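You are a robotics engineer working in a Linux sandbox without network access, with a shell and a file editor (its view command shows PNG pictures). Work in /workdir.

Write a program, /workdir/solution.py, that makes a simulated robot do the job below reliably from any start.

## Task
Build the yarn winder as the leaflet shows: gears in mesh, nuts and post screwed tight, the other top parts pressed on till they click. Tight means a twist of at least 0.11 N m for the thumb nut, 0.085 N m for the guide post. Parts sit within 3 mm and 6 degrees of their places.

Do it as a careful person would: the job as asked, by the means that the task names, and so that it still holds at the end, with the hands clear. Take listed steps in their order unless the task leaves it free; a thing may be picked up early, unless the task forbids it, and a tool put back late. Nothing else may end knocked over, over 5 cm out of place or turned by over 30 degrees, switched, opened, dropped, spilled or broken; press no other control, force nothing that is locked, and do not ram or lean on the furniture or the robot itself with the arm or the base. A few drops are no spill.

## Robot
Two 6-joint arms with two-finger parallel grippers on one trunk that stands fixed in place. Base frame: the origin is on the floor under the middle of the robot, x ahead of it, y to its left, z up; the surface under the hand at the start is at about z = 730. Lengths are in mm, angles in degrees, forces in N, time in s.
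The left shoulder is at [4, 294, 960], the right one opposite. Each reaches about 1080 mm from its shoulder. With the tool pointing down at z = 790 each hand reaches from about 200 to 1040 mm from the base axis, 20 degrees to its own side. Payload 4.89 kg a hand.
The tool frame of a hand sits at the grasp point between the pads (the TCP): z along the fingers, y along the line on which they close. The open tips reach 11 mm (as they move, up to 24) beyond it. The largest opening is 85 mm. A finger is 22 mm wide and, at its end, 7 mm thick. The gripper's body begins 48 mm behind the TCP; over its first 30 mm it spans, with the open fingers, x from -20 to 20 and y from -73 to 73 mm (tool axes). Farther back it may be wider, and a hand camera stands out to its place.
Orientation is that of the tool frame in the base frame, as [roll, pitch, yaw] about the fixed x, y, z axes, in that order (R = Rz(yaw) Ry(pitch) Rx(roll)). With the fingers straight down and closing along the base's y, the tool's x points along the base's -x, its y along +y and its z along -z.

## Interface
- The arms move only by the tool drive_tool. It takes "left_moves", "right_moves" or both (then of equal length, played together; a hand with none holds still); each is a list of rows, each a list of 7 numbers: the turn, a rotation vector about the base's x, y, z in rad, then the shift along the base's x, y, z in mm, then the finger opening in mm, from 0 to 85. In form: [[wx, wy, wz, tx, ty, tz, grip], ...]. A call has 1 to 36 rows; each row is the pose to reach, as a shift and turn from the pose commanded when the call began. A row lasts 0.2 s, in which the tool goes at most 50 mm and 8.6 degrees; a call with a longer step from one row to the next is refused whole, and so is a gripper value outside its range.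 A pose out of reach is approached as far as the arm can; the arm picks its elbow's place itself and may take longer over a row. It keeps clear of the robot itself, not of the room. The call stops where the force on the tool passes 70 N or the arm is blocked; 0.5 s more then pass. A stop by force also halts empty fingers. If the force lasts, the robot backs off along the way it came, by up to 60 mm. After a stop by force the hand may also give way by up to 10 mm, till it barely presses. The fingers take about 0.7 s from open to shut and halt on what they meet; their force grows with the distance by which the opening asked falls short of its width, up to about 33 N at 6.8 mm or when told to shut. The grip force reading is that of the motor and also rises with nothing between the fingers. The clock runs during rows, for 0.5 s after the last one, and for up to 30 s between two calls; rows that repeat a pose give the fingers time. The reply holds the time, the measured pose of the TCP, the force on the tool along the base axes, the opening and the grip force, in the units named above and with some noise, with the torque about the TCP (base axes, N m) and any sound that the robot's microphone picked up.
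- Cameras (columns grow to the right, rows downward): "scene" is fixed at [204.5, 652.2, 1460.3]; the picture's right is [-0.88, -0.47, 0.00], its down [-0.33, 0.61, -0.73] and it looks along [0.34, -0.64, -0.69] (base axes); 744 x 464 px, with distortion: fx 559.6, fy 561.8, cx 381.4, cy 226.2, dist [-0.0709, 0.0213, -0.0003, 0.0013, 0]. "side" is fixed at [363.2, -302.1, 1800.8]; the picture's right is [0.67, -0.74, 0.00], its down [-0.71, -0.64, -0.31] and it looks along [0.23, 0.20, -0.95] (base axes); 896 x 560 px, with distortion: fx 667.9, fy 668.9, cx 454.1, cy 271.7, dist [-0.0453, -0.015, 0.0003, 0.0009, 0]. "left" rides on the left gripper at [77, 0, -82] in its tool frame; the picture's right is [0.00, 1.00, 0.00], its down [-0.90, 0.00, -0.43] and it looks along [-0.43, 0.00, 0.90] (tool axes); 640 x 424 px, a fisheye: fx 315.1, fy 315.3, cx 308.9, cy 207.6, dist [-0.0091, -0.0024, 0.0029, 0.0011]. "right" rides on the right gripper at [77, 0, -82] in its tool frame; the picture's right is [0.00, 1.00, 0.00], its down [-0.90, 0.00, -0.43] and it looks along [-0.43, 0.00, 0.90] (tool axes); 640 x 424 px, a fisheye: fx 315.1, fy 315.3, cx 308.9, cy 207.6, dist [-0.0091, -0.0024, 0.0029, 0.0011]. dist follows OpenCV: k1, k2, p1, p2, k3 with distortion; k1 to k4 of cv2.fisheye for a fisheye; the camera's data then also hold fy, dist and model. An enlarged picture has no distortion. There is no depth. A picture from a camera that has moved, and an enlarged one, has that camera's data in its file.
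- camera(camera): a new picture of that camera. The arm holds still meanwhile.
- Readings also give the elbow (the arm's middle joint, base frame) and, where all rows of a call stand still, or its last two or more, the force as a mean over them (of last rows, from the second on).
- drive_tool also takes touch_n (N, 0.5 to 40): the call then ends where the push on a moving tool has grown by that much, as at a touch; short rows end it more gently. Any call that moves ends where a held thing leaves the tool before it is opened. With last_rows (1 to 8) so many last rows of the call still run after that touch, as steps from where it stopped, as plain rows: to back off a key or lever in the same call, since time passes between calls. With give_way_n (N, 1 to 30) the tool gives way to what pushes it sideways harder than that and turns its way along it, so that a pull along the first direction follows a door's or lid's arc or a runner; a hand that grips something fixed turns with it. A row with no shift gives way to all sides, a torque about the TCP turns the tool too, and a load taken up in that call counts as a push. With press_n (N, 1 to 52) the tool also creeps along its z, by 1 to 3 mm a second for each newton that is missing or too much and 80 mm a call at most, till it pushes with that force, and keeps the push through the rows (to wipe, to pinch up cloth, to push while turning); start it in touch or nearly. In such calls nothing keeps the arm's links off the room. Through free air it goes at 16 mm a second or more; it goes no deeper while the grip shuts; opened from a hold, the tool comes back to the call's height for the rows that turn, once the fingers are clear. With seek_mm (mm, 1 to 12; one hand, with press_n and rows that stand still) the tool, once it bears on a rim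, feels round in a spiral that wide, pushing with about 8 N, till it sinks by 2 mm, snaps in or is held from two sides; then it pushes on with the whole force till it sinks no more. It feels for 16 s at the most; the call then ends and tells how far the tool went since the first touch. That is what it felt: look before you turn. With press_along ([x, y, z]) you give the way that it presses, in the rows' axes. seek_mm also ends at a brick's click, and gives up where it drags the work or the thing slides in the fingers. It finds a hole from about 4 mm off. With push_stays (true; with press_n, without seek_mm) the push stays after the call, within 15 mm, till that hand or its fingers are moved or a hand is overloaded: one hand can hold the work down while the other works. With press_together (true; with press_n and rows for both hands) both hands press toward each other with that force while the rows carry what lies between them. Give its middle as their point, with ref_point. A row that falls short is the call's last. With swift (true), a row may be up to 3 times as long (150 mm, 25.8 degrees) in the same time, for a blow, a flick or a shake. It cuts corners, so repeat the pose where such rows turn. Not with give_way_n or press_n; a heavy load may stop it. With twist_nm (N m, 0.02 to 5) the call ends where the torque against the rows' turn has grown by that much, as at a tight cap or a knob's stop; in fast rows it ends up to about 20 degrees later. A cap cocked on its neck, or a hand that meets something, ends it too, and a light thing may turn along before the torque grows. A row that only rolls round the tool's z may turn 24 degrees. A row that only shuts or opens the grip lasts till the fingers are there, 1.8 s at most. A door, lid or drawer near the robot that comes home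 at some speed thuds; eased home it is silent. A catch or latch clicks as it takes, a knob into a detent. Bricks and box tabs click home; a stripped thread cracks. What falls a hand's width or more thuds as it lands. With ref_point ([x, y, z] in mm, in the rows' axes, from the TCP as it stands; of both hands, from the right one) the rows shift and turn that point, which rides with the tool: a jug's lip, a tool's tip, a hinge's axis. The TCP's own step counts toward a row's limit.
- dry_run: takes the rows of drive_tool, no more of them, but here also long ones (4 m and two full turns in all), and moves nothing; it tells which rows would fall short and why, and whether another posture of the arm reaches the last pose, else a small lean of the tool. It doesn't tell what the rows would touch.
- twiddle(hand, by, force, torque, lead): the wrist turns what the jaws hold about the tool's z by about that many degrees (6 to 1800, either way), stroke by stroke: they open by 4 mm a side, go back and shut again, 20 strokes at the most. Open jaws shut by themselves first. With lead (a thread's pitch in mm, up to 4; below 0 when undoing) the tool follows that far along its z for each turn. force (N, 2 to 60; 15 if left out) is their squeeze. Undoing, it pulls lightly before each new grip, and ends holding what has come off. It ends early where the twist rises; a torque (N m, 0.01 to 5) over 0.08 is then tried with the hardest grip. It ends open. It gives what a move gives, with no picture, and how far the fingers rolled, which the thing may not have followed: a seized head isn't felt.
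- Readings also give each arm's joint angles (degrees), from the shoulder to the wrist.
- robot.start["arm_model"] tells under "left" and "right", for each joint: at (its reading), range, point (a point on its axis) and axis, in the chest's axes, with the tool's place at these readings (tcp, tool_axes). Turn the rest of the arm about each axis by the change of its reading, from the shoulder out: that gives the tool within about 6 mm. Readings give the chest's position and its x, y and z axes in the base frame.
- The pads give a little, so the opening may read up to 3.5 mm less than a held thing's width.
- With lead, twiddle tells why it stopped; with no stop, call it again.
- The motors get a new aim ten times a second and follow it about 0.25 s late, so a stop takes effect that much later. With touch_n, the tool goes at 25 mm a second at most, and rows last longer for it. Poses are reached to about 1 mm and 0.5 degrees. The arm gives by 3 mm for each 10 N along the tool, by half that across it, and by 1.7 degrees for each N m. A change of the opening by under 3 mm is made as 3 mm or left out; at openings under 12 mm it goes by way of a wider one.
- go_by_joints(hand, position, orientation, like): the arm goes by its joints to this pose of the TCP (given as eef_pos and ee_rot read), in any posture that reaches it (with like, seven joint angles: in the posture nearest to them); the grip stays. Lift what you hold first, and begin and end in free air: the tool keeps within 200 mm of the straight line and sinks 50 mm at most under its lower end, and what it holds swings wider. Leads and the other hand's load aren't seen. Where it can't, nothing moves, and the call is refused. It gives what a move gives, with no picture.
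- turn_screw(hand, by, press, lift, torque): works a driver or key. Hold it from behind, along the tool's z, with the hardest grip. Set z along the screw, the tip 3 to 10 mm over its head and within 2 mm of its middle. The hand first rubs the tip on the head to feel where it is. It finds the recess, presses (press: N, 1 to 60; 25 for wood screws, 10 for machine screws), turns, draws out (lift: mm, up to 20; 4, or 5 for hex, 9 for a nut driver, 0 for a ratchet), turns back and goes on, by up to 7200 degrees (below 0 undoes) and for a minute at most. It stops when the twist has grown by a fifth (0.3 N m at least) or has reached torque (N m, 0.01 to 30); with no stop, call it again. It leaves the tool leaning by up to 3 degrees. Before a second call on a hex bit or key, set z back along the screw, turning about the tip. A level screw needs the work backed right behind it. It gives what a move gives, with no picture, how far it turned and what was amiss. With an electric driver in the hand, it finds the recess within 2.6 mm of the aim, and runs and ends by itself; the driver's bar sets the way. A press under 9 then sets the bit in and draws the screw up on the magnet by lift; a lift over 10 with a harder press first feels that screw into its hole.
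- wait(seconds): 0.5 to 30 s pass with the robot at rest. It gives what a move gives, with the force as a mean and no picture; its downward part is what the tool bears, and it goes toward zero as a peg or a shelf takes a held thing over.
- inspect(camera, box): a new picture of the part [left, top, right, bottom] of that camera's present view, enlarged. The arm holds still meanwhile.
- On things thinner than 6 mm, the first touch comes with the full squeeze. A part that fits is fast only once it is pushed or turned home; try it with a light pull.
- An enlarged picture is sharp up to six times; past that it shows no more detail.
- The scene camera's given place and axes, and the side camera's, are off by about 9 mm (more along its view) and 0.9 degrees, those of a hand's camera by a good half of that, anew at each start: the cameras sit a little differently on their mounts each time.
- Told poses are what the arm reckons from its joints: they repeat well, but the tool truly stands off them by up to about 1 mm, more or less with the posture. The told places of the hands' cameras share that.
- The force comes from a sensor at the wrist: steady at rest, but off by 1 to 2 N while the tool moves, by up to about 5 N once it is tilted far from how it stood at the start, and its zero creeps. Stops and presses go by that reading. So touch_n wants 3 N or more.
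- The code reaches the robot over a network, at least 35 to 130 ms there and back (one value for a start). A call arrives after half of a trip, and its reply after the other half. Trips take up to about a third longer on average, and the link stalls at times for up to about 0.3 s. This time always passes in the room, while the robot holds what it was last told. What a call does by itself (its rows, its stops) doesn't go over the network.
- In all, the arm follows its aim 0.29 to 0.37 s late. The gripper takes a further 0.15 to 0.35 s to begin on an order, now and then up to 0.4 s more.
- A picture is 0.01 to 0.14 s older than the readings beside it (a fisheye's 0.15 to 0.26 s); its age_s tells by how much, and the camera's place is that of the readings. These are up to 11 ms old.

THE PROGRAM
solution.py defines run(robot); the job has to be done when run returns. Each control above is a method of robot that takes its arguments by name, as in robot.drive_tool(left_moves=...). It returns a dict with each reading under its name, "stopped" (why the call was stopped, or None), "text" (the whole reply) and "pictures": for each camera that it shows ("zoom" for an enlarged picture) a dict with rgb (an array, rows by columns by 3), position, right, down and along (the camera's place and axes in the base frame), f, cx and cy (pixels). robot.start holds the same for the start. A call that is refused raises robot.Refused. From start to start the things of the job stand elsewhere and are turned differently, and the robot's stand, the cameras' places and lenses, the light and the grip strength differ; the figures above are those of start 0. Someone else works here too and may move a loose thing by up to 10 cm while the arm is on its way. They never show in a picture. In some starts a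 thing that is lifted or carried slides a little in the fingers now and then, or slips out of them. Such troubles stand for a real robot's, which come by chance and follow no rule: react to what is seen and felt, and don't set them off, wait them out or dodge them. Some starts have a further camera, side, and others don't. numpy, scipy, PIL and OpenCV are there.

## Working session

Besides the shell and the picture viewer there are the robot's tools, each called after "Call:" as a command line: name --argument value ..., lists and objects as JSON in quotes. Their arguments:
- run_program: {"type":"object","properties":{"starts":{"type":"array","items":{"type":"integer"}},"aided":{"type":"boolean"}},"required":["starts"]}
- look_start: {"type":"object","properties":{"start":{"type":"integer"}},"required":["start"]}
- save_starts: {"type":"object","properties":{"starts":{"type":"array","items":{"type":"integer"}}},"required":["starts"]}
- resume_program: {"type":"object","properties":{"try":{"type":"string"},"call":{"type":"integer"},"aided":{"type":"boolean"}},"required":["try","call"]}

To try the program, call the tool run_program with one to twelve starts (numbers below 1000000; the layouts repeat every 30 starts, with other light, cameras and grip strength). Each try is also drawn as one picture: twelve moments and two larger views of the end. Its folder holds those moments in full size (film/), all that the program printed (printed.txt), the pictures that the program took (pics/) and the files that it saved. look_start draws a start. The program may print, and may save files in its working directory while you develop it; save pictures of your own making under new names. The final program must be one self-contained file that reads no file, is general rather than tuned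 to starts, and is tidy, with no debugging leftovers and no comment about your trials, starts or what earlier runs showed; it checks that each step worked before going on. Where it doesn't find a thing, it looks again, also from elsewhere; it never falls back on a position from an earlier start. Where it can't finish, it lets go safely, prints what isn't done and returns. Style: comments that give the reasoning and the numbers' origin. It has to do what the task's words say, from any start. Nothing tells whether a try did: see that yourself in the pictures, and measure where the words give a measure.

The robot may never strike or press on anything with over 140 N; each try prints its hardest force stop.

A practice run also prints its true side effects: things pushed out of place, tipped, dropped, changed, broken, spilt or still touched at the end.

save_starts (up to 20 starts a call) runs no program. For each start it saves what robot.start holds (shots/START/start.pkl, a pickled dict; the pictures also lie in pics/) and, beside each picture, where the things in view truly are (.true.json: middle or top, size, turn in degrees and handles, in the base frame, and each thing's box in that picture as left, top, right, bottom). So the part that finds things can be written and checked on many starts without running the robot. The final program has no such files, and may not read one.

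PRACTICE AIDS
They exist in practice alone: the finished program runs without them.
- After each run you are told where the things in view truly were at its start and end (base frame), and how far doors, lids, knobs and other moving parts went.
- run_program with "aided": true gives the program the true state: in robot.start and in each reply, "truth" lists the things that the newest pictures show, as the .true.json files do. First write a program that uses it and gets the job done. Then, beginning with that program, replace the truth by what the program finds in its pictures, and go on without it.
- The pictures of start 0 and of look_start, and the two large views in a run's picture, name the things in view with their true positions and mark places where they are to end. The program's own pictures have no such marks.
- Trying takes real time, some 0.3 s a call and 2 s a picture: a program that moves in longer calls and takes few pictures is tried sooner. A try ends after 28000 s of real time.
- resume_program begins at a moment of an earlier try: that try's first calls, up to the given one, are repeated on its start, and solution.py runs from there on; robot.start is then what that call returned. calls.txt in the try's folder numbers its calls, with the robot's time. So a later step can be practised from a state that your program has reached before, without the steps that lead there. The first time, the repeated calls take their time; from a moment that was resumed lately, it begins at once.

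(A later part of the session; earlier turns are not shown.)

```bash
cd /workdir; ls runs/036_start20; cat runs/036_start20/printed.txt; tail -60 runs/036_start20/calls.txt
```

```text
calls.txt
film
film.png
pics
printed.txt
solution.py
Stopped because the crank handle is on its pin, but doesn't go home. Not done: crank handle on the crank pin.
481 1354.4 s inspect
482 1357.0 s drive_tool
483 1360.9 s drive_tool
484 1361.0 s inspect
485 1362.3 s drive_tool
486 1364.4 s drive_tool
487 1366.0 s drive_tool
488 1367.1 s drive_tool
489 1367.2 s inspect
490 1370.4 s drive_tool
491 1370.5 s inspect
492 1371.5 s drive_tool
493 1373.4 s drive_tool
494 1374.9 s drive_tool
495 1376.2 s drive_tool
496 1378.8 s drive_tool
497 1380.5 s drive_tool
498 1380.5 s inspect
499 1382.9 s drive_tool
500 1384.4 s drive_tool
501 1384.5 s inspect
502 1385.9 s drive_tool
503 1387.9 s drive_tool
504 1389.6 s drive_tool
505 1390.7 s drive_tool
506 1390.7 s inspect
507 1393.4 s drive_tool
508 1393.5 s inspect
509 1394.7 s drive_tool
510 1396.3 s drive_tool
511 1414.6 s drive_tool
512 1416.8 s drive_tool
513 1417.9 s drive_tool
514 1419.0 s drive_tool
515 1420.4 s drive_tool
516 1421.7 s drive_tool
517 1421.8 s inspect
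518 1424.3 s drive_tool
519 1426.4 s drive_tool
520 1427.5 s drive_tool
521 1428.8 s drive_tool
522 1430.3 s drive_tool
523 1431.3 s drive_tool
524 1431.4 s inspect
525 1433.9 s drive_tool
526 1436.0 s drive_tool
527 1437.1 s drive_tool
528 1454.4 s drive_tool
529 1455.5 s drive_tool
530 1456.5 s drive_tool
531 1458.0 s drive_tool
532 1459.1 s drive_tool
533 1459.1 s inspect
534 1461.6 s drive_tool
535 1463.7 s drive_tool
536 1464.8 s drive_tool
537 1482.1 s drive_tool
538 1484.0 s drive_tool
539 1485.0 s drive_tool
540 1488.1 s drive_tool
```

```bash
cd /workdir; wc -l dev/src/*; cat dev/src/80_build.py
```

```text
    14 dev/src/00_doc.py
   111 dev/src/10_geom.py
   212 dev/src/20_shapes.py
   167 dev/src/30_vision.py
   228 dev/src/40_arm.py
    98 dev/src/50_calib.py
   411 dev/src/60_survey.py
   207 dev/src/70_plan.py
   650 dev/src/80_build.py
  2098 total
# ---------------------------------------------------------------------------------------------
# The job
# ---------------------------------------------------------------------------------------------
class Step:
    """One part's place on the base; heights are those of its underside over the base's top.

    seat: where it is home. entry: where it meets its pin, by default that pin's tip.
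    rest: how far over the seat its thread or catch stops it. short: how far over it the hand stops.
    yaw: its turn, where that matters. torque: for a screwed part. click: for a pressed one."""

    def __init__(self, kind, pin, seat, entry=None, rest=0, short=0, yaw=0, torque=None, click=False):
        self.kind, self.pin, self.place = kind, pin, np.r_[PINS[pin][:2], seat]
        self.length = (entry or PINS[pin][2]) - seat        # of its way down the pin
        self.rest, self.short, self.yaw, self.torque, self.click = rest + short, short, yaw, torque, click
        self.name = f"{kind.name} on the {pin}"

    def poses(self, base):
        """All the poses of the part that are right."""
        return twins(self.kind, base @ Pose(self.place, turn(Z, self.yaw)), 15)


# The leaflet's steps in its order. It shows the crank pointing outward, which puts a tooth of the
# large gear on the line of the axles; the middle gear then needs a gap there, and the small a tooth.
# The seats follow from the parts' heights and from the shoulders on the axles.
STEPS = [Step(SPACER, "right axle", 0), Step(SPACER, "middle axle", 0),
         Step(SPACER, "tall axle", 0, short=9),         # the palm would meet the axle's tip
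         Step(SMALL, "tall axle", 10, yaw=-90), Step(MIDDLE, "middle axle", 10, yaw=-80),
         Step(LARGE, "right axle", 10, yaw=-90),
         Step(NUT, "middle axle", 33.3, rest=6, torque=0.11), Step(NUT, "right axle", 33.3, rest=6, torque=0.11),
         Step(PLATTER, "tall axle", 50, rest=2, click=True),
         Step(NUT, "tall axle", 67.5, rest=6, torque=0.11),
         Step(POST, "front stud", 0, rest=4, torque=0.085),
         Step(SPOOL, "rear pin", 0, rest=3, click=True),
         Step(EYE, "front stud", 71, 81, rest=3, yaw=90, click=True),
         Step(CONE, "tall axle", 54, 80, rest=3, click=True),
         Step(HANDLE, "crank pin", 20, rest=3, click=True)]

# Where the survey's pictures are taken from: the tool's place in the base's frame, and its pitch.
STATIONS = {"left": [(-190, 50, 15), (-190, 310, 15), (60, 340, 0)],
            "right": [(-190, -260, 15), (60, -280, 0), (60, 10, 0)]}
SEATED = 1.8        # the hand knows a held part's height this well
PITCH = 1.0         # of the M6 threads
ATTEMPTS = 12       # setbacks that one step may meet before the job is given up
UNREADABLE = ValueError, IndexError, cv2.error      # what a fit raises if a picture shows too little


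class Builder:
    def __init__(self, robot):
        self.arms = [Arm(robot, "left"), Arm(robot, "right")]
        self.bench = None
        self.lost = []          # parts that have gone from where they were last known
        self.spread = 0.0       # how far the places to look from are varied, once a look has failed

    def other(self, arm):
        return self.arms[arm is self.arms[0]]

    def planner(self, arm, *apart):
        return Planner(self.bench, arm, *apart, arm.held)

    # -- Moving ---------------------------------------------------------------------------------
    def park(self, arm):
        if arm.tool.apart(arm.park) > 5:
            self.travel(arm, arm.park)

    def may_go(self, arm, pose):
        return self.planner(arm).gap(pose, 85) > 10 if self.bench else posture(arm.side, pose)

    def travel(self, arm, goal):
        """Move the hand to a pose by a free way. Before the survey all poses lie high over the table."""
        corners = [goal]
        if self.bench:
            load = placed(arm.hold, Thing(arm.held.kind, Pose([0, 0, 0])).balls()) if arm.held else None
            corners = self.planner(arm).route(arm.tool, goal, arm.opening, load)
        if corners is None:
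            raise Setback("there is no free way for the hand")
        if arm.move(*corners):
            raise Setback(f"the hand was stopped on its way: {arm.reply['stopped']}")

    def go(self, arm, goal):
        """Only one arm works at a time, so the two can't meet."""
        self.park(self.other(arm))
        self.travel(arm, goal)

    def effort(self, arm, pose):
        """What it costs to get there, and after setbacks a random share, so that other ways get tried."""
        effort = arm.tool.apart(pose) / 1000 + arm.tool.askew(pose) / 10
        return effort + CHANCE.uniform(0, self.spread / 40)

    # -- Getting to know the bench --------------------------------------------------------------
    def elsewhere(self):
        """A shift for a place to look from: aside, back or up, never toward the leaflet."""
        x, y, z = CHANCE.uniform(-1, 1, 3) * self.spread
        return np.array([-abs(x), y, abs(z) / 2])

    def find_winder(self):
        """The base's rough pose, from where the left hand is or else from places along the table."""
        arm = self.arms[0]
        for y in (None, -100, 100, -250, 250)[self.spread > 0:]:
            if y is not None:
                self.go(arm, Pose([520, y, 1080] + self.elsewhere(), turn(Y, 15) @ DOWN))
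            base = find_base(arm.look())
            if base:
                return base
        raise Setback("the winder's base isn't to be seen")

    def views_of_base(self, arm, base):
        """Close pictures of the base from all sides; a place out of reach is drawn toward the shoulder."""
        centre, views = base @ [-15, 10, 0], []
        inward = unit((SHOULDER * [1, arm.side, 1] - centre) * [1, 1, 0])
        for yaw, pitch, distance, shift in CALIBRATION:
            aim = centre + shift * Y + self.elsewhere() / 2
            poses = [aimed(aim + back * inward, distance, yaw, pitch) for back in (0, 40, 80, 120)]
            for pose in [pose for pose in poses if self.may_go(arm, pose)][:1]:
                self.go(arm, pose)
                views.append(arm.look(centre, 175))
        return views

    def calibrate(self, arm, base):
        """Find where an arm's camera truly sits, and the base as that arm reckons it."""
        views = self.views_of_base(arm, base)
        mount, base, scatter, count = solve_mount(views, base)
        print("cal", arm.name, (CAMERA.inv() @ mount).p.round(1), base.p.round(1), round(heading(base.R[:, 0]), 2), round(scatter, 2), count)  # dev
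        # The views show up to 32 screws; near half of them must agree, to half a mm.
        if scatter > 0.5 or count < 14:
            raise Setback(f"the {arm.name} camera's pictures of the base don't agree")
        arm.mount, arm.base = mount, base

    def overview(self, arm):
        """Pictures of this arm's half of the table, from 290 mm over the base."""
        views = []
        for x, y, pitch in STATIONS[arm.name]:
            place = arm.base @ [x, y, 290] + self.elsewhere()
            poses = [Pose(place - back * X, turn(Y, pitch - back / 10) @ DOWN) for back in (0, 50, 100, 150)]
            for pose in [pose for pose in poses if self.may_go(arm, pose)][:1]:
                self.go(arm, pose)
                views.append(arm.look())
        return views

    def survey(self):
        """Calibrate both cameras on the base, and find the leaflet, the table's edges and the parts."""
        base, views = self.find_winder(), []
        for arm in self.arms:
            if arm.base is None:
                self.calibrate(arm, base)
            views += self.overview(arm)
        base = self.arms[0].base
        leaflet = find_leaflet(views[-1], base) or find_leaflet(views[0], base)
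        if leaflet is None:
            raise Setback("the leaflet isn't to be seen")
        unbounded = Bench(base, leaflet, 2000, 2000)
        edges = [table_edge(views, base, way, unbounded.room[:3] + unbounded.winder) for way in (-Y, -X)]
        self.bench = Bench(base, leaflet, *edges)
        self.bench.start_over(views)
        print("stock", edges, [k.name for k in KINDS if self.bench.missing(k)], [(t.kind.name, t.middle.round().tolist(), bool(t.upright)) for t in self.bench.things])  # dev

    def viewpoint(self, point, distance):
        """Bring an open hand to where its camera looks down on a point; gives the arm."""
        options, screens = [], self.bench.room + self.bench.fixed()
        for arm in self.arms:
            planner = self.planner(arm)
            for yaw, pitch in itertools.product(range(-150, 181, 30), (20, 5, -10, -22)):
                pose = aimed(point, distance, yaw, pitch)
                if not behind(point[None] + 5 * Z, (pose @ CAMERA).p, screens, 8)[0]:
                    cost = planner.cost([pose], 85) + abs(pitch - 20) / 25 + self.effort(arm, pose)
                    options.append((cost, arm, pose))
        cost, arm, pose = min(options, key=lambda item: item[0], default=(np.inf, None, None))
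        if cost == np.inf:
            raise Setback("there is no place to look from")
        self.go(arm, pose)
        if arm.asked < 85:
            arm.jaws(85)
        return arm

    def lose(self, thing, why):
        """Strike a part from the stock, so that it will be looked for."""
        self.bench.things.remove(thing)
        self.lost.append(thing)
        raise Setback(f"the {thing.kind.name} {why}")

    def locate(self, arm, thing):
        """Measure a loose part from where the hand is."""
        if thing.perched:
            return
        kind, before = thing.kind, thing.pose
        view = arm.look(thing.middle, max(kind.radius, kind.height / 2) + 24)
        hidden = self.bench.fixed() + self.bench.room
        score, pose = fit_resting(view, kind, np.r_[thing.middle[:2], arm.table], 14, hidden)
        print("locate", kind.name, arm.name, (pose @ kind.shape.middle).round(1), round(score, 2), TRUTH(kind, pose))  # dev
        if kind.even and pose.axis @ before.axis < 0:
            pose = flipped(kind, pose)
        # A faint fit will do where it only confirms what an earlier look has shown.
        same = pose.apart(before) < 5 and angle_between(pose.axis, before.axis) < 8
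        if score < (0.2 if same else 0.3):
            DEBUG(view, kind.shape, pose, "lost")  # dev
            self.lose(thing, "isn't where it was")
        thing.pose = min(twins(kind, pose, 1), key=before.askew)
        change, sight = thing.middle - before @ kind.shape.middle, unit(thing.middle - view.cam.p) * [1, 1, 0]
        if thing.lying and np.linalg.norm(change) < 5:
            # The more a view slants, the less it tells of distance: there the earlier look stands.
            thing.pose = thing.pose + -(change @ sight) * sight

    def look_for(self, kind, near):
        """Find a part again: round the place where it was, all over the table, and on the winder."""
        bench = self.bench

        def nearby():
            with contextlib.suppress(Setback):
                bench.revise([self.viewpoint(np.r_[near[:2], bench.table + 110], 240).look()])

        def all_over():
            bench.start_over([view for arm in self.arms for view in self.overview(arm)])

        def on_winder():
            arm = self.arms[int(self.spread / 25 + (near[1] < bench.base.p[1])) % 2]
            views = self.views_of_base(arm, arm.base)
            known = [row for thing in bench.loose(kind) for row in thing.blocks()]
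            score, pose = fit_perched(views, kind, arm.base, bench.fixed() + known)
            PERCHED(self, arm, views, kind, score, pose)  # dev
            if score > 0.3:
                # Taken a little too high, it keeps the fingertips off what it rests on.
                thing = Thing(kind, pose + 1.5 * Z)
                thing.perched = clearance(thing.balls(), bench.fixed()) < 6
                bench.things.append(thing)
            bench.revise(views)

        for arm in self.arms:
            arm.jaws(85)
        over_winder = clearance(np.r_[near[:2], bench.table, 0][None], bench.winder) < 40
        for look in (on_winder, nearby, all_over) if over_winder else (nearby, all_over, on_winder):
            if bench.missing(kind):
                look()
        print("looked for", kind.name, [k.name for k in KINDS if self.bench.missing(k)], [t.middle.round().tolist() for t in self.bench.things if t.kind is kind])  # dev

    # -- Choosing what to do with a part --------------------------------------------------------
    def seating(self, planner, step, hold, width):
        """The cheapest (cost, pose of the part) in which a hand that holds it so can seat it."""
        options = []
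        for pose in step.poses(planner.arm.base):
            tool = pose @ hold.inv()
            key = round(heading(tool.R[:, 0]) / 3)
            if key not in planner.known:
                rises = np.linspace(step.short, step.length + 8, 4)
                planner.known[key] = planner.cost([tool + rise * Z for rise in rises], width + 10)
            options.append((planner.known[key], pose))
        return min(options, key=lambda item: item[0])

    def plan_mount(self, thing, step):
        """(cost, arm, grasp, pose) to put an upright part straight on its place, or None."""
        options = []
        for arm in self.arms:
            planner = self.planner(arm, thing)
            for cost, grasp in planner.grasps(thing.kind, thing.pose, ways_to_hold(thing, "mount")[0]):
                more, pose = self.seating(planner, step, grasp.hold, grasp.width)
                turning = grasp.tool.askew(pose @ grasp.hold.inv()) / 10
                options.append((cost + more + turning + self.effort(arm, grasp.hover), arm, grasp, pose))
        return min((o for o in options if o[0] < np.inf), key=lambda item: item[0], default=None)

    def plan_move(self, thing, purpose, useful):
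        """(cost, arm, grasp, pose) to set a part down where `useful` says that it can go on from."""
        def unturned(grasp, place):
            tipped = thing.pose.turned(turn(grasp.tool.R[:, 1], -90 if purpose == "lay" else 0))
            return Pose(place) if purpose == "stand" else settled(thing.kind, tipped, place)

        ends = [thing.pose]
        if purpose == "stand" and thing.kind.even and not thing.tried:
            ends.append(flipped(thing.kind, thing.pose))
        for ways in ways_to_hold(thing, purpose):
            options = []
            for arm, pose in itertools.product(self.arms, ends):
                planner = self.planner(arm, thing)
                options += [(cost + 3 * (grasp.tool.axis[2] + 1) + self.effort(arm, grasp.hover), planner, grasp)
                            for cost, grasp in planner.grasps(thing.kind, pose, ways)]
< truncated lines 283-374 >
...rom the fingers")
        view = arm.look(arm.tool @ arm.hold @ kind.shape.middle, max(kind.radius, kind.height / 2) + 14)
        pose, support = fit_held(view, kind, view.tool @ arm.hold)
        HOLD(arm, view, pose, support)  # dev
        if support < 0.25:
            return False
        # Across the pads their own centring is surer than the picture.
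        arm.hold = view.tool.inv() @ pose
        arm.hold = arm.hold + -(arm.hold @ kind.shape.middle)[1] * Y
        return True

    def set_down(self, arm, goal):
        """Put the held part on the table in this pose."""
        thing = arm.held
        self.go(arm, (goal + 20 * Z) @ arm.hold.inv())
        self.check_hold(arm)
        tool = goal @ arm.hold.inv()
        arm.move(tool + 14 * Z, settle=0)
        arm.move(tool + -10 * Z, step=3, touch_n=3.5)
        print("set down", (arm.tool.p - tool.p).round(1), arm.reply["stopped"] is not None, arm.reply[arm.name + "_wrist_force"])  # dev
        thing.pose, thing.perched = goal, goal is thing.pose and thing.perched
        self.release(arm)

    def release(self, arm):
        """Open the hand and draw it back along its fingers."""
        arm.held = None
        arm.jaws(arm.width + 14)
        arm.move(arm.tool + -BACK * arm.tool.axis)

    # -- Putting together -----------------------------------------------------------------------
    def put_on(self, arm, step, goal):
        """Bring the held part over its pin and lower it as far as it goes under a light push."""
        above = goal + (step.length + 8) * Z
        self.go(arm, above @ arm.hold.inv())
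        for attempt in range(3):
            if not self.check_hold(arm):
                raise Setback(f"the {step.kind.name} sits askew in the fingers")
            arm.sounds.clear()
            arm.move(above @ arm.hold.inv())
            if self.lower(arm, step, goal, 3 + 2 * attempt):
                return
            arm.move(arm.tool + (step.length + 8 - arm.height_over(goal)) * Z, touch_n=25)
            arm.move(above @ arm.hold.inv())
        raise Setback(f"the {step.kind.name} doesn't go onto its pin")

    def lower(self, arm, step, goal, seek):
        """Lower the held part along its pin, feeling for the way where it sticks; gives whether it is down."""
        arm.move(arm.tool + (step.short - 3 - arm.height_over(goal)) * Z, step=4, touch_n=6)
        for attempt in range(3):
            left = arm.height_over(goal)
            print("put on", step.name, arm.name, (goal.inv() @ arm.tool @ arm.hold).p.round(2), arm.reply["stopped"], arm.reply[arm.name + "_wrist_force"])  # dev
            if left < step.rest + SEATED or attempt == 2 or arm.emptied:
                break
            if isinstance(step.kind.shape, Gear) and left < 12:
                # It stands tooth on tooth: rocked by a third of a tooth each way, it drops in.
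                angles = step.kind.period / 3 * np.sin(np.linspace(0, 2 * np.pi, 25))
                arm.drive([arm.tool.turned(turn(Z, a), goal.p) for a in angles], press_n=5, press_along=[0, 0, -1])
            else:
                arm.drive([arm.tool] * 2, press_n=8, press_along=[0, 0, -1], seek_mm=seek)
        return left < step.rest + SEATED and not arm.emptied

    def centre(self, arm, step, goal, left):
        """Stand the open hand upright round a part that is on its pin, `left` over its seat."""
        width, height = step.kind.grip
        if arm.asked < width + 6:
            arm.jaws(width + 10)
        arm.move(Pose(goal @ ((left + height + fingertip(width)) * Z), upright(arm.tool.R)), touch_n=8)
        arm.hold = arm.tool.inv() @ (goal + left * Z)

    def screw(self, arm, step, goal):
        """Turn the part down till it is tight; gives whether it is. The hand ends open."""
        left = arm.height_over(goal)
        if angle_between(arm.tool.axis, -Z) > 1.5 or np.linalg.norm((arm.tool.p - goal.p)[:2]) > 1.2:
            self.centre(arm, step, goal, left)
        # From the first touch the twist rises by a hundredth of a N m for each degree, so a part
        # that only just has its twist would be loose after a nudge: it gets 2.2 times as much.
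        twist, tight = 2.2 * step.torque, False
        for _ in range(8):
            reply = arm.read(arm.call("twiddle", hand=arm.name, by=1800, lead=PITCH, torque=twist))
            arm.asked = arm.opening
            print("twiddle", (goal.inv() @ arm.tool @ arm.hold).p.round(2), reply["fingers rolled"], reply["stopped"], np.degrees(lean_and_yaw(arm.tool.R)[0]).round(1))  # dev
            # A pad that catches can feign the twist once; a part that is home gives it again.
            before, tight = tight, "torque asked" in (reply["stopped"] or "")
            if before and tight:
                return True
            if reply["stopped"] and not tight:
                twist = max(0.85 * twist, 1.4 * step.torque)        # the pads can't hold that much
            left = max(0.0, left - PITCH * abs(reply["fingers rolled"]) / 360)
            self.centre(arm, step, goal, left)
        return False

    def press(self, arm, forces):
        """Press down with these forces in turn until the part clicks; gives whether it has."""
        for force in forces:
            if "snap" not in arm.sounds:
                arm.drive([arm.tool] * 8, press_n=force, press_along=[0, 0, -1])
                print("press", force, arm.tool.p.round(2), arm.reply["stopped"], arm.reply[arm.name + "_wrist_force"])  # dev
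        for _ in range(3):
            if arm.force[2] > 4:
                arm.move(arm.tool + 0.3 * (arm.force[2] - 2) * Z)       # ease off: the arm gives 3 mm per 10 N
        return "snap" in arm.sounds

    def push(self, arm, step, goal):
        """Press on the part's top with the fingertips, which can't slip as the pads do."""
        kind, start = step.kind, arm.tool
        arm.jaws(max(0, 2 * kind.shape.radii[-1] - 14))         # the 7 mm tips end at its rim
        top = Pose(goal @ ((kind.height + fingertip(arm.asked)) * Z), upright(arm.tool.R))
        arm.move(top + 12 * Z)
        arm.move(top + -2 * Z, step=3, touch_n=5)
        clicked = self.press(arm, (20, 27, 34, 40))             # push fits take 30 N at the most
        arm.move(start)
        arm.jaws(kind.grip[0] + 10)
        return clicked

    def seen_height(self, arm, step, goal):
        """How far over its seat the picture shows a part on its pin; None if it isn't clear."""
        kind = step.kind
        view = arm.look(goal @ kind.shape.middle, max(kind.radius, kind.height / 2) + 16)
        pose, support = fit_mounted(view, kind, goal, min(step.length, 16), self.bench.fixed())
        print("seen", step.name, (goal.inv() @ pose).p.round(2), round(heading((goal.inv() @ pose).R[:, 0]), 1), round(support, 2), TRUTH(kind, pose))  # dev
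        DEBUG(view, kind.shape, pose, "seen")  # dev
        return pose.p[2] - goal.p[2] if support > 0.25 else None

    def let_go(self, arm, step, goal):
        """Open the hand and lift it off the part on its pin."""
        arm.held = None
        arm.jaws(step.kind.grip[0] + 10)
        arm.move(Pose([*arm.tool.p[:2], goal.p[2] + max(step.kind.height, step.length) + 42], arm.tool.R))

    def fasten(self, arm, step, goal):
        """Screw or press the part home, let go of it, and see that it is down."""
        thing, kind = arm.held, step.kind
        # The pads begin to slip along a part at 16 to 20 N, and that would twist the eye out of line.
        forces = (13,) if kind is EYE else (14, 19)
        for _ in range(3):
            fast = self.screw(arm, step, goal) if step.torque else not step.click or self.press(arm, forces)
            if step.pin == "crank pin":
                goal = self.wind_back(arm, goal)
            self.let_go(arm, step, goal)
            if step.click and not fast:
                fast = self.push(arm, step, goal)
            left = self.seen_height(arm, step, goal)
            down = left is None or left < 3         # the task's tolerance
            if not (fast and down):
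                self.centre(arm, step, goal, max(step.short, step.rest if left is None else left))
                if not arm.shut_on(kind.grip[0]):
                    self.let_go(arm, step, goal)
                    self.lose(thing, "isn't on its pin")
                arm.held = thing
                if not down:
                    self.lower(arm, step, goal, 2)
                    continue
                self.pull(arm, step)
                self.let_go(arm, step, goal)
            thing.pose, thing.mounted = goal, True
            return
        self.let_go(arm, step, goal)
        thing.pose, thing.mounted = goal, True
        raise Failure(f"the {kind.name} is on its pin, but doesn't go home")

    def pull(self, arm, step):
        """Try with a light pull a part that is down but hasn't been felt to take hold."""
        thing = arm.held
        if arm.move(arm.tool + (step.length + 8) * Z, step=1.5, touch_n=6):
            print("pull held", arm.reply["stopped"], arm.reply[arm.name + "_wrist_force"])  # dev
            return
        if thing.kind.even:
            # Its ends look alike, but the catch is in one of them: it was on its head.
            thing.pose, arm.hold, thing.tried = flipped(thing.kind, thing.pose), flipped(thing.kind, arm.hold), True
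        raise Setback(f"the {thing.kind.name} doesn't take hold on its pin")

    def follow_crank(self, step):
        """The handle's step with the crank pin where it is now: work on the axles turns the gears."""
        gear = next(thing for thing in self.bench.things if thing.kind is LARGE)
        arm = self.viewpoint(gear.middle + 36 * Z, 180)
        view = arm.look(gear.middle, 62)
        gear.pose = refine(view, LARGE.shape, find_crank(view, gear.pose, 3), motions([X, Y], [3 * Z]), 1.0)[0]
        DEBUG(view, LARGE.shape, gear.pose, "crank")  # dev
        step = copy.copy(step)
        step.place = PINS["right axle"] * [1, 1, 0] + arm.base.R.T @ gear.pose.R @ CRANK + step.place[2] * Z
        print("crank", round(heading(gear.pose.R[:, 0]), 1), step.place.round(1), TRUTH(LARGE, gear.pose))  # dev
        return step

    def wind_back(self, arm, goal):
        """With the handle on its pin, turn the crank outward again; gives the handle's new goal."""
        axle, start = arm.base @ PINS["right axle"], arm.tool
        crank = (start @ arm.hold.p - axle) * [1, 1, 0]
        angle = wrap(heading(arm.base @ PINS["crank pin"] - axle) - heading(crank))
        if abs(angle) > 1.5:
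            angles = np.r_[np.linspace(0, angle, 3 + int(abs(angle) / 6))[1:], angle]
            arm.drive([start + (turn(Z, a) @ crank - crank) for a in angles], touch_n=10)
            print("wound", round(angle, 1), arm.reply["stopped"], arm.reply[arm.name + "_wrist_force"])  # dev
        return goal + (arm.tool @ arm.hold.p - goal.p) * [1, 1, 0]

    def screw_in_place(self, thing, step):
        """Tighten a part that has dropped onto its thread, which doesn't let it be lifted off again."""
        thing.pose = self.bench.base @ Pose(step.place + step.rest * Z)
        plan = self.plan_mount(thing, step)
        if plan is None:
            self.lose(thing, "can't be taken where it lies")
        _, arm, grasp, goal = plan
        arm.jaws(grasp.opening)
        self.go(arm, grasp.hover)
        self.centre(arm, step, goal, step.rest)
        arm.held = thing
        self.fasten(arm, step, goal)

    def mount(self, step):
        """Carry out one step of the leaflet."""
        if step.pin == "crank pin":
            step = self.follow_crank(step)
        if not self.bench.loose(step.kind):
            self.look_for(step.kind, self.bench.base.p)
        if not self.bench.loose(step.kind):
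            raise Setback(f"no {step.kind.name} is to be seen")
        thing = min(self.bench.loose(step.kind), key=lambda thing: np.linalg.norm(thing.middle - self.bench.base.p))
        offset = thing.middle - self.bench.base @ (step.place + step.kind.shape.middle)
        if np.linalg.norm(offset[:2]) < 3:
            # It has dropped onto its own pin.
            if step.torque:
                return self.screw_in_place(thing, step)
            if not step.click and offset[2] < 4:
                thing.mounted = True
                return
        for _ in range(5):
            purpose, arm, grasp, goal = self.approach(thing, step)
            self.pick_up(arm, thing, grasp)
            if purpose == "mount":
                self.put_on(arm, step, goal)
                CHECKPOINT(self, "put")  # dev
                return self.fasten(arm, step, goal)
            self.set_down(arm, goal)
        raise Setback(f"the {step.kind.name} doesn't stay standing")

    # -- Setbacks -------------------------------------------------------------------------------
    def free_hands(self):
        """Put back what a hand still holds where it was taken from."""
        for arm in self.arms:
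            if arm.held:
                arm.jaws(arm.asked)
                self.check_hold(arm)
                self.set_down(arm, arm.held.pose)

    def persist(self, action, *arguments):
        """Do something; after a setback free the hands, find what is lost and try again."""
        self.spread = 0.0
        for attempt in range(ATTEMPTS):
            try:
                self.free_hands()
                while self.lost:
                    thing = self.lost.pop()
                    self.look_for(thing.kind, thing.middle)
                return action(*arguments)
            except (Setback, *UNREADABLE) as setback:
                print("SETBACK", setback)  # dev
                if not isinstance(setback, Setback): print("SETBACK", __import__("traceback").format_exc())  # dev
                self.spread, reason = min(80.0, 25.0 * attempt), str(setback)
        raise Failure(reason)

    def withdraw(self):
        """Leave the hands empty and well clear of the winder."""
        with contextlib.suppress(Setback, *UNREADABLE):
            self.free_hands()
        for arm in self.arms:
            with contextlib.suppress(Setback):
                if arm.held:
                    # With no way back to its place, the part is lowered till something bears it.
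                    arm.move(Pose([*arm.tool.p[:2], arm.table], arm.tool.R), step=4, touch_n=4)
                    self.release(arm)
                if self.bench:
                    self.park(arm)


def run(robot):
    builder, left = Builder(robot), list(STEPS)
    try:
        builder.persist(builder.survey)
        CHECKPOINT(builder, "survey")  # dev
        while left:
            builder.persist(builder.mount, left[0])
            CHECKPOINT(builder, left[0].name)  # dev
            left.pop(0)
        print("The yarn winder is built.")
    except Failure as failure:
        print(f"Stopped because {failure}. Not done: {', '.join(step.name for step in left)}.")
    finally:
        builder.withdraw()
```

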